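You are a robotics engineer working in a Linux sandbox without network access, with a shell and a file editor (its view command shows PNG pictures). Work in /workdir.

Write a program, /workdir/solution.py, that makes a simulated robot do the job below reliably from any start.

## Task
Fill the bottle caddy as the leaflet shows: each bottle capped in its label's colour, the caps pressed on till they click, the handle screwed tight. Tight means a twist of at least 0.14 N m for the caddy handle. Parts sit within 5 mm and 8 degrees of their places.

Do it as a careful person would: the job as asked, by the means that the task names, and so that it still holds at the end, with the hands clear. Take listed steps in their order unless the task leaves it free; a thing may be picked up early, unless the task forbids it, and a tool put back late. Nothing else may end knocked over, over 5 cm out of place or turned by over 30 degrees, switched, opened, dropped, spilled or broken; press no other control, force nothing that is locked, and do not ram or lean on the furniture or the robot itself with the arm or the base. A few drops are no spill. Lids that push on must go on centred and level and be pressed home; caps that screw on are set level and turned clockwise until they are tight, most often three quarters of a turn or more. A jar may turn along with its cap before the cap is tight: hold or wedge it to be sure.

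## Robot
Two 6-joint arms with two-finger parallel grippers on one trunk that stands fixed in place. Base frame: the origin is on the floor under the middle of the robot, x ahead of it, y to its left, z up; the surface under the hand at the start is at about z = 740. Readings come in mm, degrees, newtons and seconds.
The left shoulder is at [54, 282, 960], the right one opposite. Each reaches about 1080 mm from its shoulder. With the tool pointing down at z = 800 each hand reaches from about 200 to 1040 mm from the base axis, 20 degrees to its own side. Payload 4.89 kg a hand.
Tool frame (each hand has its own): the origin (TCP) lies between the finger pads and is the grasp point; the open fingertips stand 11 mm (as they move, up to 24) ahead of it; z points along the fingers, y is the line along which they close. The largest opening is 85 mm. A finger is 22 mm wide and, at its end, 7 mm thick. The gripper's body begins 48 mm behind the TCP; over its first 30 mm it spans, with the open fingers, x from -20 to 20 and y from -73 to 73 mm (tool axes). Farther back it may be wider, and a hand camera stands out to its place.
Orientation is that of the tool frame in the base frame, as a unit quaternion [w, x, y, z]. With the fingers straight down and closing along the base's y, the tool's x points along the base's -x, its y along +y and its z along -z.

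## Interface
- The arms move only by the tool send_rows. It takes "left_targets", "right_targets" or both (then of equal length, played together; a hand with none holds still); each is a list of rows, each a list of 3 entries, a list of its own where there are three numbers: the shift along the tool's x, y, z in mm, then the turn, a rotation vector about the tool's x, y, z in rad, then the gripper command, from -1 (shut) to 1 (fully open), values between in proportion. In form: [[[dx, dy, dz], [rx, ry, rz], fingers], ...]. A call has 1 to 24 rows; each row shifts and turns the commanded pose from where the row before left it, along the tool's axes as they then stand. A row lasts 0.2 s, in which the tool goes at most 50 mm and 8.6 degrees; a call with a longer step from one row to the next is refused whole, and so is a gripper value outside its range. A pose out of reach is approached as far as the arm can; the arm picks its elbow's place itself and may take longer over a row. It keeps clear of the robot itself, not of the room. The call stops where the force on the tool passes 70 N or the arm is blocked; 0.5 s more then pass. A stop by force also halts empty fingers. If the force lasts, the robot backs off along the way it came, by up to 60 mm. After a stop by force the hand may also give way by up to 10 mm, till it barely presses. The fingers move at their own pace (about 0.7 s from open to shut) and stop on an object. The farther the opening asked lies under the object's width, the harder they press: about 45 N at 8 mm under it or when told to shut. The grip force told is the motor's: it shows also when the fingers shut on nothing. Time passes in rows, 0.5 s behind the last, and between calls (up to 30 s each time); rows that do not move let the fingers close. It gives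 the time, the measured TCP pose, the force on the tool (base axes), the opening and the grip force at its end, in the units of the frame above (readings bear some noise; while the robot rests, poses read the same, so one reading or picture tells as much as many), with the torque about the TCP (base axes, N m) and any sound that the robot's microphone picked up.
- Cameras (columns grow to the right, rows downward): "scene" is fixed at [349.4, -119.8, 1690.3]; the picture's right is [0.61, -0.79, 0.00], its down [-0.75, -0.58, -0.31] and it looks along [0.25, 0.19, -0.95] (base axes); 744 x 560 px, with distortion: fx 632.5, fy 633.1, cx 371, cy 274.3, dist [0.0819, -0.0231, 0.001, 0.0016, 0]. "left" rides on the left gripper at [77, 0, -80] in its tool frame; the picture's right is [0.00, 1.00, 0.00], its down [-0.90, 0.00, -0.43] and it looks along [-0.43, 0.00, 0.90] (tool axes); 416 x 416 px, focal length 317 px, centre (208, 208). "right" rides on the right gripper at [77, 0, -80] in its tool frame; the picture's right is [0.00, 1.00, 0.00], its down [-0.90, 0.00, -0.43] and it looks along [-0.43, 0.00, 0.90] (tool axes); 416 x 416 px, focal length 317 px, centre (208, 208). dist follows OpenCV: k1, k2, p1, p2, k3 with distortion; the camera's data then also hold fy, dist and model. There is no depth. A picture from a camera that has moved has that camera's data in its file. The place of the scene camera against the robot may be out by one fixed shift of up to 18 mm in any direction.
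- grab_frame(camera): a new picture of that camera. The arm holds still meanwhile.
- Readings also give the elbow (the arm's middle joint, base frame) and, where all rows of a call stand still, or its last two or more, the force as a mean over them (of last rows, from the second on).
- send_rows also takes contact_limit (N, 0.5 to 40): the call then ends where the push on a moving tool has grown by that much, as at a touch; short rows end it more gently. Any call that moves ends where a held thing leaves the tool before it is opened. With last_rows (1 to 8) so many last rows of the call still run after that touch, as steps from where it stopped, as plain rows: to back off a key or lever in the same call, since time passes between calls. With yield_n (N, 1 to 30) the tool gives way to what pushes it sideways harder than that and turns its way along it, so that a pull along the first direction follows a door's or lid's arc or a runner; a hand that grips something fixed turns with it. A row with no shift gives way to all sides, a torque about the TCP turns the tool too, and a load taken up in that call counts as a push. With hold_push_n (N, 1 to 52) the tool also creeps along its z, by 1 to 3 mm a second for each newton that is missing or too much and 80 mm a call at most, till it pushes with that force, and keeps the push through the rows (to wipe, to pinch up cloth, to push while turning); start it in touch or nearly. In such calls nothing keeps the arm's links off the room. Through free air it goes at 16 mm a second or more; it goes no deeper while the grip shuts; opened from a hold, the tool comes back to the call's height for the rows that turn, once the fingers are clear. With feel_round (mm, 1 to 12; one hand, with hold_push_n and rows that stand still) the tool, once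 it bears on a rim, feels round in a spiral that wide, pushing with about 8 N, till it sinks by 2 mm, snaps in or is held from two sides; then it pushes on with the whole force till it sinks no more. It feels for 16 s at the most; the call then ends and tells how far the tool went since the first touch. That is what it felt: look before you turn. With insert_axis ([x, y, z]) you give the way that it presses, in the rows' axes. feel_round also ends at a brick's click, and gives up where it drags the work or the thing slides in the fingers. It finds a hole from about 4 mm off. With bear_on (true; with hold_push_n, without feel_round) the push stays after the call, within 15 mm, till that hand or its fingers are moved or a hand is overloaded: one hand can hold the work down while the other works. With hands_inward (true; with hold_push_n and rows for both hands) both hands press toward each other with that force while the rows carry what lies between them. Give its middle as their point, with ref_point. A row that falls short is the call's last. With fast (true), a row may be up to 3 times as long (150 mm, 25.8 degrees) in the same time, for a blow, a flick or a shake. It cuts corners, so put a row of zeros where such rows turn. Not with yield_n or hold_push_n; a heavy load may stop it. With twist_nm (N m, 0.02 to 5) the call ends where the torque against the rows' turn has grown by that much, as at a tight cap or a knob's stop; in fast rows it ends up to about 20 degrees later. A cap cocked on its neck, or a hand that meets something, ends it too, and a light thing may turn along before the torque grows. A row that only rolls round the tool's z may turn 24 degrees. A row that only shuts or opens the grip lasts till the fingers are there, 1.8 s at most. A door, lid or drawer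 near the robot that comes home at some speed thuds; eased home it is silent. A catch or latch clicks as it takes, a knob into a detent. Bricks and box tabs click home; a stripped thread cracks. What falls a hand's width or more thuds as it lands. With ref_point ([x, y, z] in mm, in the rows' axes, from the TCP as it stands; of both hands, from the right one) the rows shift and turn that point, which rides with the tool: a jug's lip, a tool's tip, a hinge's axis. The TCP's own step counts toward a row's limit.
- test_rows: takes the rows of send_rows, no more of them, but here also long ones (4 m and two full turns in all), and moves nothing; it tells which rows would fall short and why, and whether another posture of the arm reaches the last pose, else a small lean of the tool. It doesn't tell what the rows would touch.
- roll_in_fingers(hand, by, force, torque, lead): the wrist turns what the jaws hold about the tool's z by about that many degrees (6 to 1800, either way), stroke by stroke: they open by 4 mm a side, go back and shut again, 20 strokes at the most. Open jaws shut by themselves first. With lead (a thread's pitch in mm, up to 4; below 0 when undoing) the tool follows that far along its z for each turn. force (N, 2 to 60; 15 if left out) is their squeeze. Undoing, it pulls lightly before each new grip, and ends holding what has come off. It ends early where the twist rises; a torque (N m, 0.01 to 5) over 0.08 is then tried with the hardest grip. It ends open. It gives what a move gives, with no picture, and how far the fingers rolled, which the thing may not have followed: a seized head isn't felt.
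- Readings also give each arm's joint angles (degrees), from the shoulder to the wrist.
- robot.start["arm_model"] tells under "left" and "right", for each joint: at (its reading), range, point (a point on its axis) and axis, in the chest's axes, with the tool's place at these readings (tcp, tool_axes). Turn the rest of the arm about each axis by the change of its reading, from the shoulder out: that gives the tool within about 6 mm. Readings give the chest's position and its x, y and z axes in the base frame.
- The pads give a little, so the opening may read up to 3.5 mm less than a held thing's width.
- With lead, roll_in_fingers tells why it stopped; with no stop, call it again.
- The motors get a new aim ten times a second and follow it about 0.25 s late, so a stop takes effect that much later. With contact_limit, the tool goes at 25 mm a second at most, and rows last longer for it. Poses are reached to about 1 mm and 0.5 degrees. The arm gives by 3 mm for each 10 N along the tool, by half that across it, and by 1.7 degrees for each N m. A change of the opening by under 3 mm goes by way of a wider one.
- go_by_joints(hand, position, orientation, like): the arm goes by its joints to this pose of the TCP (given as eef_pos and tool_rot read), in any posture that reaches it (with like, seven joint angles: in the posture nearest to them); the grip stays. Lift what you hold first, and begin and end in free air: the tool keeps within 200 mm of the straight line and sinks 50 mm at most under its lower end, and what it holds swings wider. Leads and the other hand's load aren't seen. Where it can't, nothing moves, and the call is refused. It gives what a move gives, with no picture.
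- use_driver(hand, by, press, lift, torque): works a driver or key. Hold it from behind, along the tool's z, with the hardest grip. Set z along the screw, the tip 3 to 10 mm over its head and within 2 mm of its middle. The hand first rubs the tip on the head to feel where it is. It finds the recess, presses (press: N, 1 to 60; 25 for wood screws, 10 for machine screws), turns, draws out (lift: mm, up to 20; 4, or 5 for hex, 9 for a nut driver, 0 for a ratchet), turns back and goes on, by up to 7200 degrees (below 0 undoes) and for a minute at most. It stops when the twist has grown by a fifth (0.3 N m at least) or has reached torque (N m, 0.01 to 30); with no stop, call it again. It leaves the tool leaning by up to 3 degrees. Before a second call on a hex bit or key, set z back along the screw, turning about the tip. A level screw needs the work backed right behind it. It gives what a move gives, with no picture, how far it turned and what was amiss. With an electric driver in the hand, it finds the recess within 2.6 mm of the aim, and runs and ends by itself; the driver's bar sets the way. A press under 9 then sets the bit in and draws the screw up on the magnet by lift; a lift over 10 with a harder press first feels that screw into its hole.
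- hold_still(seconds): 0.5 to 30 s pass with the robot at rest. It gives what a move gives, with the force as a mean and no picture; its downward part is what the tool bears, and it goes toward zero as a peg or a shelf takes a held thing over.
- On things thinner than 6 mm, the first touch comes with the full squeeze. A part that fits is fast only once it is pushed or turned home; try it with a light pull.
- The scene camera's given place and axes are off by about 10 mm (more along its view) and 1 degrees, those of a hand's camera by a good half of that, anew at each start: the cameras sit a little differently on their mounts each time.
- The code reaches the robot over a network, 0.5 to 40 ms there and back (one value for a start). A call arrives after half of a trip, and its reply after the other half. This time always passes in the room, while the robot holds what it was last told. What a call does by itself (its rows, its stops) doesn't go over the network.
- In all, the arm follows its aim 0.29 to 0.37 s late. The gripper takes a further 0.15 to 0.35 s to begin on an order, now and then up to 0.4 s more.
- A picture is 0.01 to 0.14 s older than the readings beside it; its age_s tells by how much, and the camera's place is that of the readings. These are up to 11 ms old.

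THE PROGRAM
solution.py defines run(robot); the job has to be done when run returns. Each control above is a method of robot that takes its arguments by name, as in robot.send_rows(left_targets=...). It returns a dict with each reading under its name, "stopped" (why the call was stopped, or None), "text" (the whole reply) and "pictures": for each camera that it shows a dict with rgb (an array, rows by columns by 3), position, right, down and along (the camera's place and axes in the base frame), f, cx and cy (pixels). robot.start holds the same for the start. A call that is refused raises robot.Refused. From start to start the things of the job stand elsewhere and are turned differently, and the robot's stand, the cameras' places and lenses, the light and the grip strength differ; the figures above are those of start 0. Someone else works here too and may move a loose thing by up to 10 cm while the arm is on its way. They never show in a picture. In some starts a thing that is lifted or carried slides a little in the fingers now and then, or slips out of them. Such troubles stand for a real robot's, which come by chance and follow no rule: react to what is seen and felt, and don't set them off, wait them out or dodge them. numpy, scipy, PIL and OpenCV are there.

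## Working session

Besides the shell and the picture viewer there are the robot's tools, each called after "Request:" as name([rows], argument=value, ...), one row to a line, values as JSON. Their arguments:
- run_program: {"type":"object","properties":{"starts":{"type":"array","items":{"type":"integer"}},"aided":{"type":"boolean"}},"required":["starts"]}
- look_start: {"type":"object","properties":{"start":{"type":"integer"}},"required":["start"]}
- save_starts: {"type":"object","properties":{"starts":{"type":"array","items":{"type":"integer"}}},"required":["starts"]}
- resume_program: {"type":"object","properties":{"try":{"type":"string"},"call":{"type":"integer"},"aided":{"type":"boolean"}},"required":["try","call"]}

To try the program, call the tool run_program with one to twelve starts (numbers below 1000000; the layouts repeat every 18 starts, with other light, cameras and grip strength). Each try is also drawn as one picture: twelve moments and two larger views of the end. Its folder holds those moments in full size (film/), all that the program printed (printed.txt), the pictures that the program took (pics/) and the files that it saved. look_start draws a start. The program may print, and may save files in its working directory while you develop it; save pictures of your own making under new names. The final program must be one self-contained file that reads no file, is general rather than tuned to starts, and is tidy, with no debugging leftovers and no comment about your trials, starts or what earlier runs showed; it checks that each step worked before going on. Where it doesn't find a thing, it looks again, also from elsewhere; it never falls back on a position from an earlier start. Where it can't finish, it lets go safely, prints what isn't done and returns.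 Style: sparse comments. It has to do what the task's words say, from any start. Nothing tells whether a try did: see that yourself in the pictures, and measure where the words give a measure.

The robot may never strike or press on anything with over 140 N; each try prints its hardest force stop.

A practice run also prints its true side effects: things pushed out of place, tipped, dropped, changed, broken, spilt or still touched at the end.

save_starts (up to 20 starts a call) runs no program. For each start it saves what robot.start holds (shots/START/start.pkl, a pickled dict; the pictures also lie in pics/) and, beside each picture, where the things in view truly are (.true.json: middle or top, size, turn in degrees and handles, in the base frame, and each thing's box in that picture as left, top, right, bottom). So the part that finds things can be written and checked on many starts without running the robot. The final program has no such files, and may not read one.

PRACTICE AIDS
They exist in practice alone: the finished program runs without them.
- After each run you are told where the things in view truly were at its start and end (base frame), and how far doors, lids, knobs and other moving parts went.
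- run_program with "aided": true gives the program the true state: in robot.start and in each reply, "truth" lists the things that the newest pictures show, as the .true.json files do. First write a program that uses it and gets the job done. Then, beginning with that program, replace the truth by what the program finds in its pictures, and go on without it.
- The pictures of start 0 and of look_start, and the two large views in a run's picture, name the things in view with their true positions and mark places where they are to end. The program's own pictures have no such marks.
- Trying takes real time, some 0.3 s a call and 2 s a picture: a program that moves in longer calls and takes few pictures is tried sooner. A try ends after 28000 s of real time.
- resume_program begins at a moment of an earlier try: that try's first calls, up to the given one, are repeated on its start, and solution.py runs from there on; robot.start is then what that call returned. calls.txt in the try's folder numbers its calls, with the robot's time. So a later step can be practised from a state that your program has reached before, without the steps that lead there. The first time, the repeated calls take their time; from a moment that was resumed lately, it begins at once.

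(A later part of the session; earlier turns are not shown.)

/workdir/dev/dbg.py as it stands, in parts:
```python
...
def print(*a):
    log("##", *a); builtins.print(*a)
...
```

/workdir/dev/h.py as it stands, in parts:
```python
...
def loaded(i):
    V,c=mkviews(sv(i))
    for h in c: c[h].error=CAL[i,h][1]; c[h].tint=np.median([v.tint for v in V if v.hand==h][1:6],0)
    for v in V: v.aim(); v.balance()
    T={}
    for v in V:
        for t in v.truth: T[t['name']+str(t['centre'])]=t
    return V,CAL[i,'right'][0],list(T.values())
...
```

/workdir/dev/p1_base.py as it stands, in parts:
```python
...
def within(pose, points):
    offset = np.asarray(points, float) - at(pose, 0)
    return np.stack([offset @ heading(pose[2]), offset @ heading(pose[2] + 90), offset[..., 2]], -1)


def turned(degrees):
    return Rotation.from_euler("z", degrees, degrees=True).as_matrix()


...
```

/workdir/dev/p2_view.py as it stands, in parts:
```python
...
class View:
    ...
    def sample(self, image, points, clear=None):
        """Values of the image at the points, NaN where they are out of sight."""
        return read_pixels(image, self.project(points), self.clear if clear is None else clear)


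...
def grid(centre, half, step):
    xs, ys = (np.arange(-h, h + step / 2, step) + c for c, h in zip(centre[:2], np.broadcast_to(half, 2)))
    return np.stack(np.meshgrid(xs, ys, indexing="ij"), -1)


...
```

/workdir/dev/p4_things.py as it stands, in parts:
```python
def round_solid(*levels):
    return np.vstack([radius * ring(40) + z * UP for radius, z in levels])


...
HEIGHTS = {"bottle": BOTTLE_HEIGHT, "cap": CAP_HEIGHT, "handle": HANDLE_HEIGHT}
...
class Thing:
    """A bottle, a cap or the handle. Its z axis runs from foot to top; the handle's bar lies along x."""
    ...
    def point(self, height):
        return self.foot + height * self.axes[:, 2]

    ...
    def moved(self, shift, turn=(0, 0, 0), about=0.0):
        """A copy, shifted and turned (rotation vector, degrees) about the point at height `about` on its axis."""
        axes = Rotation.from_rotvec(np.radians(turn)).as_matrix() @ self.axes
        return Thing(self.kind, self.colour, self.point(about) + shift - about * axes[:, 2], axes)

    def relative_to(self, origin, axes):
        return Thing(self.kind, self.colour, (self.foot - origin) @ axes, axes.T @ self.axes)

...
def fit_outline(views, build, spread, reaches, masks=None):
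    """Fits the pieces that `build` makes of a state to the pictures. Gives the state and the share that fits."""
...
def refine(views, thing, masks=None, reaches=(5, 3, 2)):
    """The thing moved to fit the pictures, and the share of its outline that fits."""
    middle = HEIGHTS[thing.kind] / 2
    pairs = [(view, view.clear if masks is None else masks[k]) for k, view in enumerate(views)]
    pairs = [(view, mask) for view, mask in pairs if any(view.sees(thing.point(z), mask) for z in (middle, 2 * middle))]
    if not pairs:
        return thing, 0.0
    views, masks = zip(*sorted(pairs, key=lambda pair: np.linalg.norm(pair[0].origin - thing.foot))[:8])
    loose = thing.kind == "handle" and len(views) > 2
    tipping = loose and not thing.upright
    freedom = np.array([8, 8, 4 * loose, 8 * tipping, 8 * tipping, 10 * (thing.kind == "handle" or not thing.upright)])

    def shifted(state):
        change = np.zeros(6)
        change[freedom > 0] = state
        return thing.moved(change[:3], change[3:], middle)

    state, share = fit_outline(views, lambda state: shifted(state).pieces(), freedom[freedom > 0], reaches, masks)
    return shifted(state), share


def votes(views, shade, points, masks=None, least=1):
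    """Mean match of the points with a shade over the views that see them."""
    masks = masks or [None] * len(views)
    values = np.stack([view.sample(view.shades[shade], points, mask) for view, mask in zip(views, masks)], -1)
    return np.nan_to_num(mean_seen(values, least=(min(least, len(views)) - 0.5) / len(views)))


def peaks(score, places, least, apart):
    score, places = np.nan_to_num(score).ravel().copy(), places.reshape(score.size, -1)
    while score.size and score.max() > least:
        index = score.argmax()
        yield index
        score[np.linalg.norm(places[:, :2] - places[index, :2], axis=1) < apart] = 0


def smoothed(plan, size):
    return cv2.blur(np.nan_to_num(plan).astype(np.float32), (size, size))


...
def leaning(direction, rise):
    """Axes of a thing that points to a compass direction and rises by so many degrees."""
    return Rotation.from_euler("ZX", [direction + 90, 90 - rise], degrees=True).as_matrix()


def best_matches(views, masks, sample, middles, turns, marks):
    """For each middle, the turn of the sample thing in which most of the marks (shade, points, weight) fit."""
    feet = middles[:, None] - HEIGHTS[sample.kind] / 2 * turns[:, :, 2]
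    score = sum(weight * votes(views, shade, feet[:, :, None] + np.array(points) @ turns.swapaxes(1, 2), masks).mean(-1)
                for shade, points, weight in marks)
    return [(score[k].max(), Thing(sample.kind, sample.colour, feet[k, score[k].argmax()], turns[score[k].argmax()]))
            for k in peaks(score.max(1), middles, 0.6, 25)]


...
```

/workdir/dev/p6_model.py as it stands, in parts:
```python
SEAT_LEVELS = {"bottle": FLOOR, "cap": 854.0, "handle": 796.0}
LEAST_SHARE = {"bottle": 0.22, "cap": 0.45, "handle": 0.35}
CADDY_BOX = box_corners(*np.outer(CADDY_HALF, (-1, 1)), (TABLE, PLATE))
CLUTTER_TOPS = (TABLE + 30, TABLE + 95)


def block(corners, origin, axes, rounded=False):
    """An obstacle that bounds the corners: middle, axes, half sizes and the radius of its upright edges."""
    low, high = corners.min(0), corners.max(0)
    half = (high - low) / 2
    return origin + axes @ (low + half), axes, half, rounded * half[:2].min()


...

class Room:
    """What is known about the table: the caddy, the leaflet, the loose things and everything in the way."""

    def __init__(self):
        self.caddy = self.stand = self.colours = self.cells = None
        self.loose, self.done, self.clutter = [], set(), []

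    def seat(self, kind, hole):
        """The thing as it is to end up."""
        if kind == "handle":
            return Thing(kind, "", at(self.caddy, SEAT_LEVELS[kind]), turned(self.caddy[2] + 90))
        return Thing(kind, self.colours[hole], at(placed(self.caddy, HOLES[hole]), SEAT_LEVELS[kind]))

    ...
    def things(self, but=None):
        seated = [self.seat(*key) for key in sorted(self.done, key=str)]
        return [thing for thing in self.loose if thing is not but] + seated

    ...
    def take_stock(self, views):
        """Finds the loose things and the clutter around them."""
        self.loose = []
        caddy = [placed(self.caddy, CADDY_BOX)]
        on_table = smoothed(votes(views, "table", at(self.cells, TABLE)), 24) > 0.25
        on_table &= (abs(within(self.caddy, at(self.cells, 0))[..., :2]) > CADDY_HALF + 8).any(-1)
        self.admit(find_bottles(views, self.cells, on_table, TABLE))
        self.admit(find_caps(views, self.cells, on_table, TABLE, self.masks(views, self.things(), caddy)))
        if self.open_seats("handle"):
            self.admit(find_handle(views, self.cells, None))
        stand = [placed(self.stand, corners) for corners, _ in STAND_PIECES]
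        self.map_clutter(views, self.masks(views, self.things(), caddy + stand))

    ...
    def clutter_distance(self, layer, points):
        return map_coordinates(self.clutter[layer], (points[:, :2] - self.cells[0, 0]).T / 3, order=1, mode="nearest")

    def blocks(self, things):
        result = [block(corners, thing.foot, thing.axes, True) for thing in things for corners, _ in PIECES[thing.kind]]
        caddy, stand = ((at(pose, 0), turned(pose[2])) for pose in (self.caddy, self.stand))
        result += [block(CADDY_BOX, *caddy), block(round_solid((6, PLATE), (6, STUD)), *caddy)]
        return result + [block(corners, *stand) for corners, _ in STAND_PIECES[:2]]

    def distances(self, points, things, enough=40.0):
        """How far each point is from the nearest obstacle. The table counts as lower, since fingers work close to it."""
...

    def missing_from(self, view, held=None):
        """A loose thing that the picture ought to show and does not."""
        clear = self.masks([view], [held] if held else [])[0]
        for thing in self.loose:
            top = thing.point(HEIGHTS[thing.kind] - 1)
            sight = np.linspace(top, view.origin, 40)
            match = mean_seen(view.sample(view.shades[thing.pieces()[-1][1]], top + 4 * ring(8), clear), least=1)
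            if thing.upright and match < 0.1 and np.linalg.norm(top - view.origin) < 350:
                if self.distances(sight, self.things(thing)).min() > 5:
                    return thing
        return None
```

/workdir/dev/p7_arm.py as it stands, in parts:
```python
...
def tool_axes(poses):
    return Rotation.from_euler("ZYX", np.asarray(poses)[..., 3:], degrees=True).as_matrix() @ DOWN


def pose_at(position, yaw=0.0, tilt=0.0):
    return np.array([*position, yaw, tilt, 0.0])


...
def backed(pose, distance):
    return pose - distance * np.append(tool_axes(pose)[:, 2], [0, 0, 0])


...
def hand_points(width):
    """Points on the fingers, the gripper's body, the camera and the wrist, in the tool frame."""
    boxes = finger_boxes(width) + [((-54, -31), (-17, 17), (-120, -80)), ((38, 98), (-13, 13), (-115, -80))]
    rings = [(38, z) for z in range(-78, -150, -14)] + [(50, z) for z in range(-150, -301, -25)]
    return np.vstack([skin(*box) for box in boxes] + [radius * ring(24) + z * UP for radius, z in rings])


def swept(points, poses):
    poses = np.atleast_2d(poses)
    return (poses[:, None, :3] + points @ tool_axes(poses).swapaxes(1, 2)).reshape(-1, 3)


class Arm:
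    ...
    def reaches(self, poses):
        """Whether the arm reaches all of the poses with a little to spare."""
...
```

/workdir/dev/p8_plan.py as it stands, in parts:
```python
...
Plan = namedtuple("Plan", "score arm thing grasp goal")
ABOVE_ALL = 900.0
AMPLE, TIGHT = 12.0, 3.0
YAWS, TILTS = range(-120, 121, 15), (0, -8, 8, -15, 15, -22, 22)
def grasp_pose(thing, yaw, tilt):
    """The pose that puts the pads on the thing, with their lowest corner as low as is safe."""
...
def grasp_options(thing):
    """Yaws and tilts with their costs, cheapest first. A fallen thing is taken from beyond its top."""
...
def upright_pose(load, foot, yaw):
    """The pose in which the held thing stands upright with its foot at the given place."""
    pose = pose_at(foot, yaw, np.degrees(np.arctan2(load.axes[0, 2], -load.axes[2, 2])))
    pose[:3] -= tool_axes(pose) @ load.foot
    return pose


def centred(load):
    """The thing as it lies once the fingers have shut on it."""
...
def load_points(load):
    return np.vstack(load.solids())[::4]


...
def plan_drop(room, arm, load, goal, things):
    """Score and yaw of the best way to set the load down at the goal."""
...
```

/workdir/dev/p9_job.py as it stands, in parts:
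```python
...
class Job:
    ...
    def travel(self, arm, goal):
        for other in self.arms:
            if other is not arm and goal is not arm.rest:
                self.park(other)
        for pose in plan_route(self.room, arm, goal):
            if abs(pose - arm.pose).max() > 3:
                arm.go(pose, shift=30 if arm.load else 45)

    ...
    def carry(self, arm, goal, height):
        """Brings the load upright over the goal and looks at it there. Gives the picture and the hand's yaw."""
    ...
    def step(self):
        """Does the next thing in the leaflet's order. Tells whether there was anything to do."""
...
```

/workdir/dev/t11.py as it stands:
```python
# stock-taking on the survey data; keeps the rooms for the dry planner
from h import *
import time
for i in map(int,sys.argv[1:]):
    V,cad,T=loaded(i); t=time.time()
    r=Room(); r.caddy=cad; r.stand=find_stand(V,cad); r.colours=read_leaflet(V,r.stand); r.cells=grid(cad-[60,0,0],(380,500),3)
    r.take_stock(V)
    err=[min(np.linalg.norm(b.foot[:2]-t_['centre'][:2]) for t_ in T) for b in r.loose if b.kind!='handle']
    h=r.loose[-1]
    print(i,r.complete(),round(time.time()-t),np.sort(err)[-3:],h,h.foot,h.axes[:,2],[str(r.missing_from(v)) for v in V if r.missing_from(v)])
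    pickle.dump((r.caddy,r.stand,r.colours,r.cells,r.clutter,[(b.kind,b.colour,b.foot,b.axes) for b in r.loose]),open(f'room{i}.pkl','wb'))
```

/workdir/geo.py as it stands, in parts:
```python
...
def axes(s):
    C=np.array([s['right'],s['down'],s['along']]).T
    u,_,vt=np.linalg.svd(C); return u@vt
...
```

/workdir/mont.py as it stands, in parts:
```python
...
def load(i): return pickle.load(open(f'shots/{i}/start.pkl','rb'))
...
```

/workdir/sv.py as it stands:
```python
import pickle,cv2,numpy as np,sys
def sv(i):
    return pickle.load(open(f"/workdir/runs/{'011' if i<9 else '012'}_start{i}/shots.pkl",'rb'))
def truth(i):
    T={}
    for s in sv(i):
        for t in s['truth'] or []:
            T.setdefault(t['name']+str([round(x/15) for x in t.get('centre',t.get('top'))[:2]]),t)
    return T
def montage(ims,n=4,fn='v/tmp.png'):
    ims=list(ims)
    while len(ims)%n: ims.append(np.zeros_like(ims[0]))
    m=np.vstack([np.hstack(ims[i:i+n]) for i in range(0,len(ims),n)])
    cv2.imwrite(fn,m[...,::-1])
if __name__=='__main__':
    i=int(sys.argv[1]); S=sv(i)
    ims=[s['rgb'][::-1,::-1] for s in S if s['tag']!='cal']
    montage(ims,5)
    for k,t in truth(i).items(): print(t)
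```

View /workdir/v/tmp.png

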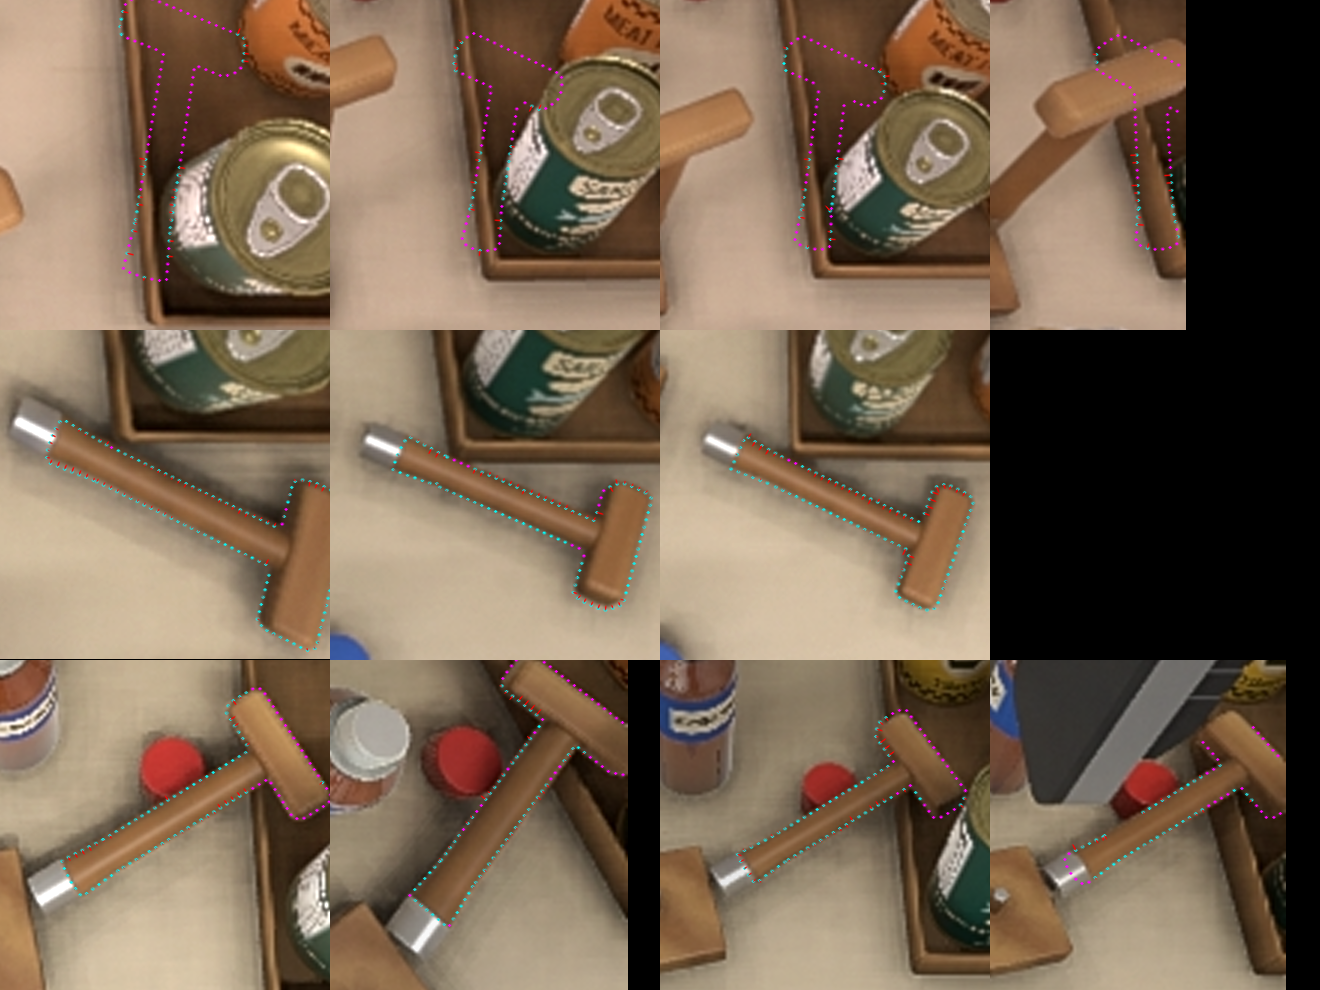

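```bash
cd /workdir/dev; python3 - <<'E'
s=open('p4_things.py').read()
old=s[s.index('def best_matches'):]
new='''def mark_score(views, feet, turns, marks):
    """How well the marks (shade, points on the thing, weight) fit for each foot and turn."""
    return sum(weight * votes(views, shade, feet[..., None, :] + np.array(points) @ turns.swapaxes(-1, -2)).mean(-1)
               for shade, points, weight in marks)


def best_matches(views, sample, middles, turns, marks):
    """The few poses (a middle with a turn) of the sample thing in which its marks fit best, each refined."""
    feet = middles[:, None] - HEIGHTS[sample.kind] / 2 * turns[:, :, 2]
    score = mark_score(views, feet, turns, marks)
    return [refine(views, Thing(sample.kind, sample.colour, feet[k, score[k].argmax()], turns[score[k].argmax()]))
            for k in list(peaks(score.max(1), middles, 0.6, 25))[:3]]


def find_handle(views, cells):
    """Looks for the handle standing, lying or leaning on something."""
    shaft = [[0, 0, z] for z in range(25, 110, 12)]
    bar = [[x, 0, HANDLE_HEIGHT - BAR_RADIUS] for x in (-23, -15, 15, 23)]
    no_wood = ("wood", [[x, 0, z] for x in (-17, 17) for z in (30, 50, 70)] + [[0, 0, 4], [0, 0, 10]], -0.4)
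    marks = [("wood", shaft, 0.55), ("wood", bar, 0.45), no_wood]
    stances = [(level, turned(np.arange(0, 180, 10)[:, None])) for level in (TABLE, TABLE + 15)]
    for level, rise in ((0, 0), (0, 8), (0, 16), (0, 24), (15, -7)):
        stances.append((TABLE + BAR_RADIUS + level, np.array([leaning(way, rise) for way in range(0, 360, 6)])))
    found = []
    for level, turns in stances:
        height = level + HANDLE_HEIGHT / 2 * turns[0, 2, 2]
        plan = votes(views, "wood", at(cells, height))
        thin = smoothed(plan, 3) - 0.6 * smoothed(plan, 13)
        middles = at(cells.reshape(-1, 2)[list(peaks(thin, cells, 0.5, 5))], height)
        for thing, share in best_matches(views, Thing("handle", "", UP), middles, turns, marks) if len(middles) else []:
            found.append((thing, share if thing.upright else share + mark_score(views, thing.foot, thing.axes, [no_wood])))
        if any(thing.upright and share > 0.7 for thing, share in found):
            break
    return found
'''
s=s.replace(old,new)
old=s[s.index('    loose = thing.kind'):s.index('    state, share = fit_outline(views, lambda')]
new='''    spread = (8, 8, 10 * (thing.kind == "handle" or not thing.upright), 8 * (len(views) > 2 and not thing.upright))
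    free = np.array(spread) > 0

    def shifted(state):
        change = np.zeros(4)
        change[free] = state
        return thing.moved(at(change, 0), change[2] * UP + change[3] * np.cross(thing.axes[:, 2], UP))

'''
s=s.replace(old,new).replace("freedom[freedom > 0], reaches","np.array(spread)[free], reaches")
open('p4_things.py','w').write(s)
s=open('p6_model.py').read()
s=s.replace("find_handle(views, self.cells, None)","find_handle(views, self.cells)")
open('p6_model.py','w').write(s)
E
cat > t12.py <<'E'
from h import *
import time
for i in map(int,sys.argv[1:]):
    V,cad,T=loaded(i)
    cells=grid(cad-[60,0,0],(380,500),3); t=time.time()
    H=sorted(find_handle(V,cells),key=lambda x:-x[1])
    oth=[x for x in H if np.linalg.norm((x[0].foot-H[0][0].foot)[:2])>15][:1]
    print(i,round(time.time()-t),*[f"| {q:.2f} {h.foot.round(1)} {h.axes[:,2].round(2)}" for h,q in H[:2]+oth])
E
export OMP_NUM_THREADS=1; (python3 t12.py 0 1 2 3 4 5 6 7 8 > o1 2>&1 &  python3 t12.py 9 10 11 12 13 14 15 16 17 > o2 2>&1; wait); cat o1 o2
```

```text
0 19 | 0.66 [ 480.4 -282.7  740. ] [0. 0. 1.] | 0.43 [ 479.5 -280.8  755. ] [0. 0. 1.] | 0.24 [ 580.1 -365.8  740. ] [0. 0. 1.]
1 2 | 0.84 [ 690.4 -290.7  740. ] [0. 0. 1.] | 0.35 [ 677.9 -365.7  740. ] [0. 0. 1.] | 0.35 [ 677.9 -365.7  740. ] [0. 0. 1.]
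2 1 | 0.90 [ 592.3 -142.4  740. ] [0. 0. 1.] | 0.36 [ 480.8 -341.   740. ] [0. 0. 1.] | 0.36 [ 480.8 -341.   740. ] [0. 0. 1.]
3 2 | 0.91 [392.1   8.  740. ] [0. 0. 1.] | 0.24 [ 549.  -425.8  740. ] [0. 0. 1.] | 0.24 [ 549.  -425.8  740. ] [0. 0. 1.]
4 2 | 0.81 [ 676.6 -260.9  740. ] [0. 0. 1.] | 0.27 [ 638.8 -405.   740. ] [0. 0. 1.] | 0.27 [ 638.8 -405.   740. ] [0. 0. 1.]
5 2 | 0.95 [510.1 -43.6 740. ] [0. 0. 1.] | 0.33 [ 636.7 -421.   740. ] [0. 0. 1.] | 0.33 [ 636.7 -421.   740. ] [0. 0. 1.]
6 2 | 0.72 [ 523.9 -188.6  740. ] [0. 0. 1.] | 0.38 [ 608.4 -416.7  740. ] [0. 0. 1.] | 0.38 [ 608.4 -416.7  740. ] [0. 0. 1.]
7 2 | 0.82 [ 429. -306.  740.] [0. 0. 1.] | 0.28 [ 528.5 -365.5  740. ] [0. 0. 1.] | 0.28 [ 528.5 -365.5  740. ] [0. 0. 1.]
8 2 | 0.82 [ 587.8 -158.1  740. ] [0. 0. 1.] | 0.25 [ 674.4 -315.   740. ] [0. 0. 1.] | 0.25 [ 674.4 -315.   740. ] [0. 0. 1.]
9 21 | 0.70 [ 483.9 -223.4  748.6] [-0.42 -0.91 -0.03] | 0.69 [ 484.  -223.4  748.6] [-0.42 -0.91 -0.03] | 0.31 [ 473.1 -381.8  755. ] [0. 0. 1.]
10 1 | 0.97 [ 390.2 -150.6  740. ] [0. 0. 1.] | 0.27 [ 530.8 -266.9  740. ] [0. 0. 1.] | 0.27 [ 530.8 -266.9  740. ] [0. 0. 1.]
11 2 | 0.95 [499.9 -69.7 740. ] [0. 0. 1.] | 0.12 [ 562.4 -355.8  740. ] [0. 0. 1.] | 0.12 [ 562.4 -355.8  740. ] [0. 0. 1.]
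12 25 | 0.59 [ 624.  -135.6  755. ] [0. 0. 1.] | 0.32 [ 563.1 -217.3  748.6] [ 1.   -0.03 -0.09] | 0.32 [ 563.1 -217.3  748.6] [ 1.   -0.03 -0.09]
13 2 | 0.97 [ 534.  -113.7  740. ] [0. 0. 1.] | 0.30 [ 630.  -366.4  740. ] [0. 0. 1.] | 0.30 [ 630.  -366.4  740. ] [0. 0. 1.]
14 2 | 0.81 [ 558.5 -239.1  740. ] [0. 0. 1.] | 0.26 [ 675.3 -314.7  740. ] [0. 0. 1.] | 0.26 [ 675.3 -314.7  740. ] [0. 0. 1.]
15 2 | 0.75 [ 503.5 -278.3  755. ] [0. 0. 1.] | 0.42 [ 506.  -279.3  740. ] [0. 0. 1.] | 0.22 [ 539.2 -373.4  755. ] [0. 0. 1.]
16 19 | 0.57 [ 572.2 -219.5  748.6] [ 0.48 -0.86  0.2 ] | 0.57 [ 572.2 -219.5  748.6] [ 0.48 -0.86  0.2 ] | 0.32 [ 508.9 -317.3  748.6] [ 1.   -0.02 -0.08]
17 1 | 0.94 [ 404.2 -116.7  740. ] [0. 0. 1.] | 0.20 [ 558.6 -500.9  740. ] [0. 0. 1.] | 0.20 [ 558.6 -500.9  740. ] [0. 0. 1.]
```

```bash
cd /workdir/dev; sed -i 's/"handle": 0.35}/"handle": 0.42}/' p6_model.py
cat > t13.py <<'E'
from h import *
import time,types
start=pickle.load(open('/workdir/shots/0/start.pkl','rb'))
class Dry(Job):
    def __init__(s,i):
        Job.__init__(s,types.SimpleNamespace(start=start)); r=s.room
        r.caddy,r.stand,r.colours,r.cells,r.clutter,L=pickle.load(open(f'room{i}.pkl','rb')); r.loose=[Thing(*l) for l in L]; s.out=[]
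        for a in s.arms:
            a.pose=a.rest.copy()
            def go(goal,a=a,**k): a.pose=np.array(goal); a.axes=tool_axes(goal)
            a.go=go; a.look=lambda:None
    def take(s,p):
        a=p.arm; a.opening=GRIPS[p.thing.kind].opening
        s.travel(a,backed(p.grasp,130 if p.thing.kind=='cap' else 75)); a.go(p.grasp)
        a.load=centred(p.thing.relative_to(a.pose[:3],a.axes)); s.room.loose.remove(p.thing); a.go(backed(a.pose,72))
        s.out.append(f"{p.thing.kind[0]}{p.thing.colour[:1]}{a.name[0].upper()}"+(f"({p.grasp[3]:.0f},{p.grasp[4]:.0f}|{p.score:.0f})" if p.grasp[4] or p.score<10.5 else ''))
    def check_load(s,a,v): pass
    def lower(s,a,goal,yaw,*r): a.go(upright_pose(a.load,goal,yaw)); return 0
    def release(s,a,k): a.load=None; a.go(backed(a.pose,60))
    def insert_bottle(s,a,h): g=s.room.seat('bottle',h).foot; s.lower(a,g,s.carry(a,g,65)[1])
    def press_cap(s,a,h): g=s.room.seat('cap',h).foot; s.lower(a,g,s.carry(a,g,68)[1])
    def screw_handle(s,a,h): g=s.room.seat('handle',h).foot; s.lower(a,g,s.carry(a,g,68)[1])
    def set_down(s,a,g): Job.set_down(s,a,g); s.out[-1]+=f'>ASIDE{g[:2].round()}@{a.pose[3:5].round()}'
refine0=refine
import h
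h.refine=lambda v,t,**k:(t,1)
def log(*a):
    if 'tight' in a[0]: d.out.append(f'TIGHT{a[1]:.0f}')
h.log=log
for i in map(int,sys.argv[1:]):
    d=Dry(i); t=time.time()
    try:
        for k in range(30):
            if not d.step(): break
    except (Stuck,Mishap) as e: d.out.append('STUCK '+str(e))
    print(i,len(d.room.done),round(time.time()-t),' '.join(d.out))
E
export OMP_NUM_THREADS=1; (python3 t11.py 0 1 2 3 4 5 6 7 8 > o1 2>&1 &  python3 t11.py 9 10 11 12 13 14 15 16 17 > o2 2>&1; wait); grep -c True o1 o2;  (python3 t13.py 0 1 2 3 4 5 6 7 8 > o1 2>&1 &  python3 t13.py 9 10 11 12 13 14 15 16 17 > o2 2>&1; wait); cat o1 o2
```

```text
o1:9
o2:9
Still running in the background as job /tmp/bash_jobs.1000/18eea5d795b5 (pid 2812).
```

```bash
cd /workdir/dev; cat o1 o2; ps aux | grep t13 | head -3
```

```text
agent     2841  0.0  0.0   4320  2676 ?        S    18:25   0:00 grep t13
```

```bash
kill -- -$(cat /tmp/bash_jobs.1000/18eea5d795b5/pid); cd /workdir/dev; export OMP_NUM_THREADS=1; timeout 250 python3 -m cProfile -s cumtime t13.py 0 | head -40 | cut -c1-200
```

```text
0 17 64 bgR brL bbL byR bgL brR bbR byL cgL(-75,0|10) crL cbL cyR cgR(-30,0|10) crL cbR cyR hR
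         3647825 function calls (3630960 primitive calls) in 64.892 seconds

   Ordered by: cumulative time

   ncalls  tottime  percall  cumtime  percall filename:lineno(function)
    530/1    0.010    0.000   64.895   64.895 {built-in method builtins.exec}
        1    0.000    0.000   64.895   64.895 t13.py:1(<module>)
       18    0.001    0.000   63.900    3.550 all:1163(step)
     1902   24.238    0.013   60.484    0.032 all:644(distances)
       56    0.045    0.001   41.295    0.737 all:875(plan_move)
       17    0.001    0.000   41.042    2.414 all:896(best_plan)
       89    0.050    0.001   26.095    0.293 all:864(plan_drop)
   542232   24.557    0.000   24.557    0.000 {method 'reduce' of 'numpy.ufunc' objects}
   105470    0.315    0.000   21.794    0.000 {method 'all' of 'numpy.ndarray' objects}
   105474    0.136    0.000   21.479    0.000 _methods.py:66(_all)
       17    0.001    0.000   18.321    1.078 all:1060(carry)
    42/34    0.002    0.000   17.450    0.513 all:951(travel)
       42    0.070    0.002   17.440    0.415 all:912(plan_route)
        8    0.000    0.000    8.357    1.045 t13.py:20(insert_bottle)
        8    0.000    0.000    7.654    0.957 t13.py:21(press_cap)
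     1902    0.180    0.000    4.335    0.002 all:638(blocks)
       17    0.001    0.000    4.212    0.248 t13.py:12(take)
     3804    0.999    0.000    3.697    0.001 all:635(clutter_distance)
   103833    1.139    0.000    3.205    0.000 all:561(block)
   228214    3.080    0.000    3.080    0.000 {built-in method builtins.abs}
     3804    0.084    0.000    2.698    0.001 _interpolation.py:374(map_coordinates)
       72    0.006    0.000    2.508    0.035 __init__.py:1(<module>)
        1    0.000    0.000    2.316    2.316 t13.py:22(screw_handle)
     3804    2.259    0.001    2.259    0.001 {built-in method scipy.ndimage._nd_image.geometric_transform}
       34    0.000    0.000    1.719    0.051 all:959(park)
   210414    0.165    0.000    1.336    0.000 {method 'min' of 'numpy.ndarray' objects}
   210414    0.095    0.000    1.171    0.000 _methods.py:45(_amin)
     1910    0.513    0.000    1.093    0.001 all:49(within)
     2678    0.718    0.000    1.003    0.000 all:720(swept)
    649/1    0.006    0.000    0.984    0.984 <frozen importlib._bootstrap>:1349(_find_and_load)
    647/1    0.004    0.000    0.984    0.984 <frozen importlib._bootstrap>:1304(_find_and_load_unlocked)
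    620/1    0.004    0.000    0.983    0.983 <frozen importlib._bootstrap>:911(_load_unlocked)
    507/1    0.002    0.000    0.983    0.983 <frozen importlib._bootstrap_external>:1017(exec_module)
   1530/3    0.003    0.000    0.983    0.328 <frozen importlib._bootstrap>:480(_call_with_frames_removed)
```

```bash
cd /workdir/dev; python3 - <<'E'
s=open('p6_model.py').read()
old=s[s.index('    def blocks(self'):s.index('    def missing_from')]
new='''    def board_distances(self, points):
        """Distances to the leaflet's board and to any tall thing in line with it."""
        local = within(self.stand, points)
        beside = np.minimum(abs(local[:, 1]) - SLAB_HALF, self.clutter_distance(1, points))
        before = (local - BOARD_FOOT) @ np.cross(BOARD_SLOPE, [0, 1, 0])
        return np.maximum.reduce([before, beside, -local[:, 0], points[:, 2] - BOARD_TOP])

    def gap(self, points, things, enough):
        """Distance from the points to the nearest obstacle. The table counts as lower: fingers work close to it."""
        gap = min(points[:, 2].min() - TABLE + 8, enough)
        if not self.clutter:
            return gap
        gap = self.board_distances(points[points[:, 0] > self.stand[0] - 70]).min(initial=gap)
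        for layer, top in enumerate(CLUTTER_TOPS):
            low = points[points[:, 2] < top + gap]
            gap = np.maximum(self.clutter_distance(layer, low), low[:, 2] - top).min(initial=gap)
        low = points[points[:, 2] < ABOVE_ALL + gap]
        for thing in things:
            near = low[np.hypot(*(low - thing.point(HEIGHTS[thing.kind] / 2)).T[:2]) < gap + (30 if thing.upright else 75)]
            for bounds in BOUNDS[thing.kind] if len(near) else []:
                gap = block_distances((near - thing.foot) @ thing.axes, *bounds).min(initial=gap)
        for pose, name in ((self.caddy, "caddy"), (self.stand, "stand")):
            local = within(pose, low[low[:, 2] < SLAB_TOP + gap])
            for bounds in BOUNDS[name]:
                gap = block_distances(local, *bounds).min(initial=gap)
        return gap

'''
s=s.replace(old,new)
old=s[s.index('def block(corners'):s.index('class Room')]
new='''def block(corners, rounded=False):
    """Middle, half sizes and corner radius of the upright block round the corners."""
    low, high = corners.min(0), corners.max(0)
    return (low + high) / 2, (high - low) / 2, rounded * (high - low)[:2].min() / 2


def block_distances(points, middle, half, radius):
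    x, y, z = (abs(points - middle) - half + [radius, radius, 0]).T
    return np.maximum(np.hypot(np.maximum(x, 0), np.maximum(y, 0)) + np.minimum(np.maximum(x, y), 0) - radius, z)


BOUNDS = {kind: [block(corners, True) for corners, _ in pieces] for kind, pieces in PIECES.items()}
BOUNDS["caddy"] = [block(CADDY_BOX), block(round_solid((6, PLATE), (6, STUD)))]
BOUNDS["stand"] = [block(corners) for corners, _ in STAND_PIECES[:2]]


'''
s=s.replace(old,new).replace("self.distances(sight, self.things(thing)).min() > 5","self.gap(sight, self.things(thing), 9) > 5")
s=s.replace("CLUTTER_TOPS = (TABLE + 30, TABLE + 95)","CLUTTER_TOPS, ABOVE_ALL = (TABLE + 30, TABLE + 95), 900.0")
open('p6_model.py','w').write(s)
s=open('p8_plan.py').read()
s=s.replace("ABOVE_ALL = 900.0\n","")
import re
s=re.sub(r"room\.distances\((.*?), (AMPLE|15)\)\.min\(\)",r"room.gap(\1, \2)",s)
open('p8_plan.py','w').write(s)
E
grep -n "room.gap" p8_plan.py; export OMP_NUM_THREADS=1; (timeout 500 python3 -u t13.py 0 1 2 3 4 5 6 7 8 > o1 2>&1 & timeout 500 python3 -u t13.py 9 10 11 12 13 14 15 16 17 > o2 2>&1; wait); cat o1 o2
```

```text
75:            best = max(best, (room.gap(swept(fingers, way), things, AMPLE) - 0.01 * abs(yaw), yaw))
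93:            room_left = min(drops[tilt] + 1, room.gap(swept(fingers, way), things, AMPLE),
94:                            room.gap(swept(load_points(load), way[2:]), things, AMPLE) + 6)
127:            gap = room.gap(swept(points, way), things, 15) - 100 * (not arm.reaches(way))
0 17 8 bgR brL bbL byR bgL brR bbR byL cgL(-75,0|10) crL cbL cyR cgR(-30,0|10) crL cbR cyR hR
1 17 14 crR(0,-15|9)>ASIDE[ 476. -123.]@[ 60. -15.] cyL(0,-15|2)>ASIDE[ 496. -233.]@[-30. -15.] bgL brL bbR byR bgR brR bbL byR cgL(-75,0|10) crR cbL(-90,0|10) cyR cgR crR(0,-8|10) cbR(45,22|7) cyL hR(4,0|9)
2 17 14 crL(0,-8|6)>ASIDE[374. 221.]@[ 0. -8.] bgL brL bbL byL bgR(-90,8|10) brR bbR byR cgL crL cbL(-60,0|10) cyL cgL(-75,0|10) crL(15,8|10) cbL cyL hR
3 17 7 bgL brL bbL byL bgR brR bbR byR cgL crL cbL cyL cgR crL cbR(30,0|10) cyL(30,0|10) hL
4 17 9 bgL brL bbR byR bgR brR bbL byL cgL crL(-75,0|10) cbL cyL(-60,0|10) TIGHT-85 cgR crR cbL cyR hR
5 17 7 bgR brR bbR byR bgL brL bbL byL(0,-8|10) cgL crL cbL cyR cgL crR(75,0|10) cbR(60,-8|9) cyR hR
6 17 5 bgL brL bbL byL bgL(0,-8|10) brR bbR byR cgL crL cbL cyL cgL crR cbL cyL hL
7 17 9 cyR(0,-8|9)>ASIDE[ 369. -124.]@[ 0. -8.] bgR brL bbL byR bgL brR bbR byL cgL(-45,0|10) crR cbL cyR cgL crR cbR(75,0|10) cyL hR
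8 17 8 bgL brR bbL byR bgR brL bbR byL cgL crL cbR cyL cgL(-90,0|10) crR(-30,0|10) cbL cyL(-45,0|10) hR
9 16 12 bgL brL bbL byL bgR brR bbL byR cgL crL cbR cyL(-45,0|10) cgL(-75,0|10) crR(75,-15|8) cbL cyL STUCK the handle cannot be reached
10 17 8 bgL brL bbL byL bgR brR bbL byR cgL(-60,0|10) crL cbL cyL cgL crR(30,0|10) cbL cyL hR
11 0 320 crL>ASIDE[459. 199.]@[75.  0.] cbL>ASIDE[369. 189.]@[-30.   0.] byL>ASIDE[509. 109.]@[0. 0.] byL>ASIDE[509. 109.]@[0. 0.] byL>ASIDE[509. 109.]@[0. 0.] byL>ASIDE[509. 109.]@[0. 0.] byL>ASIDE[509. 109.]@[0. 0.] byL>ASIDE[509. 109.]@[0. 0.] byL>ASIDE[509. 109.]@[0. 0.] byL>ASIDE[509. 109.]@[0. 0.] byL>ASIDE[509. 109.]@[0. 0.] byL>ASIDE[509. 109.]@[0. 0.] byL>ASIDE[509. 109.]@[0. 0.] byL>ASIDE[509. 109.]@[0. 0.] byL>ASIDE[509. 109.]@[0. 0.] byL>ASIDE[509. 109.]@[0. 0.] byL>ASIDE[509. 109.]@[0. 0.] byL>ASIDE[509. 109.]@[0. 0.] byL>ASIDE[509. 109.]@[0. 0.] byL>ASIDE[509. 109.]@[0. 0.] byL>ASIDE[509. 109.]@[0. 0.] byL>ASIDE[509. 109.]@[0. 0.] byL>ASIDE[509. 109.]@[0. 0.] byL>ASIDE[509. 109.]@[0. 0.] byL>ASIDE[509. 109.]@[0. 0.] byL>ASIDE[509. 109.]@[0. 0.] byL>ASIDE[509. 109.]@[0. 0.] byL>ASIDE[509. 109.]@[0. 0.] byL>ASIDE[509. 109.]@[0. 0.] byL>ASIDE[509. 109.]@[0. 0.]
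12 17 13 cgL(0,-15|1)>ASIDE[460.  10.]@[-45. -15.] bgL brL bbL byL bgL(0,-8|10) brR bbR byR cgL(-75,0|10) crL cbL cyL cgL crL cbR cyL hR
```

```bash
cd /workdir/dev; cat > t14.py <<'E'
from h import *
import types
start=pickle.load(open('/workdir/shots/0/start.pkl','rb'))
def room(i):
    r=Room(); r.caddy,r.stand,r.colours,r.cells,r.clutter,L=pickle.load(open(f'/workdir/dev/room{i}.pkl','rb')); r.loose=[Thing(*l) for l in L]; return r
arms=[Arm(types.SimpleNamespace(start=start),n) for n in('right','left')]
if __name__=='__main__':
  ims=[]
  for i,xy in((11,(736,167)),(12,(833,102)),(9,(484,-223)),(16,(572,-219)),(16,(625,-276))):
    r=room(i); t=min(r.loose,key=lambda t:np.linalg.norm(t.foot[:2]-xy)); print(i,t,within(r.stand,t.foot))
    if t.kind=='handle': r.loose=[t]
    o=[]
    for cost,yaw,tilt in grasp_options(t):
        g=grasp_pose(t,yaw,tilt); way=[backed(g,d) for d in (0,15,30,50,75,100,130)]; load=t.relative_to(g[:3],tool_axes(g))
        o.append((round(r.gap(swept(hand_points(GRIPS[t.kind].opening),way),r.things(t),12),1),round(r.gap(swept(load_points(load),way[2:]),r.things(t),12),1),round(yaw),round(tilt),[a.reaches(way) for a in arms]))
    for x in sorted(o)[::-1][:6]: print('  ',*x, *( [plan_drop(r,arms[0],load,np.array([450,-50,740.]),[])] if t.kind=='handle' else []))
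    im=np.full(r.clutter[0].shape+(3,),255,np.uint8); im[r.clutter[0]<0]=0; im[r.clutter[1]<0]=(200,0,0)
    for p in swept(load_points(t),pose_at((0,0,0)))*[-1,1,-1]: 
        q=((p[:2]-r.cells[0,0])/3).round().astype(int); im[q[0],q[1]]=(0,160,0)
    ims.append(im[::-1,::-1])
  montage(ims,3,'../v/tmp.png')
E
pkill -f t13.py; python3 t14.py
```

```text
11 green cap [-12.65 191.24 740.  ]
   0.7 6.4 0 -15 [True, True]
   0.6 9.9 0 -22 [True, True]
   -1.3 2.8 0 -8 [True, True]
   -4.6 6.1 -15 -15 [True, True]
   -4.7 9.5 -15 -22 [True, True]
   -5.1 2.7 -15 -8 [True, True]
12 green cap [-16.43 -13.05 740.  ]
   4.5 10.2 0 -15 [True, True]
   2.4 6.6 0 -8 [True, True]
   -1.3 12.0 0 -22 [True, True]
   -3.5 12.0 15 -22 [True, True]
   -3.5 12.0 -15 -22 [True, True]
   -4.2 9.9 15 -15 [True, True]
9 handle [-264.71 -288.07  748.6 ]
   -1.5 4.6 65 -34 [True, False] (np.float64(12.0), 0)
   -1.5 4.6 -115 34 [True, False] (np.float64(12.0), 0)
   -1.5 2.3 65 -42 [True, False] (np.float64(12.0), 0)
   -1.5 2.3 -115 42 [True, False] (np.float64(12.0), 0)
   -1.5 2.1 65 -52 [True, False] (np.float64(12.0), 0)
   -1.5 2.1 -115 52 [True, False] (np.float64(12.0), 0)
16 handle [-227.48 -246.29  748.6 ]
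   -1.5 -0.6 119 -21 [True, False] (np.float64(12.0), 0)
   -1.5 -0.6 -61 21 [True, False] (np.float64(12.0), 0)
   -1.5 -1.5 119 -29 [True, False] (np.float64(12.0), 0)
   -1.5 -1.5 119 -39 [True, False] (np.float64(12.0), 0)
   -1.5 -1.5 -61 39 [True, False] (np.float64(12.0), 0)
   -1.5 -1.5 -61 29 [True, False] (np.float64(12.0), 0)
16 red cap [-174.67 -302.94  740.  ]
   -2.8 0.7 120 0 [True, False]
   -2.8 0.7 -60 0 [True, False]
   -2.8 -0.1 120 -8 [True, False]
   -2.8 -0.1 -60 8 [True, False]
   -3.0 1.1 120 8 [True, False]
   -3.0 1.1 -60 -8 [True, True]
```

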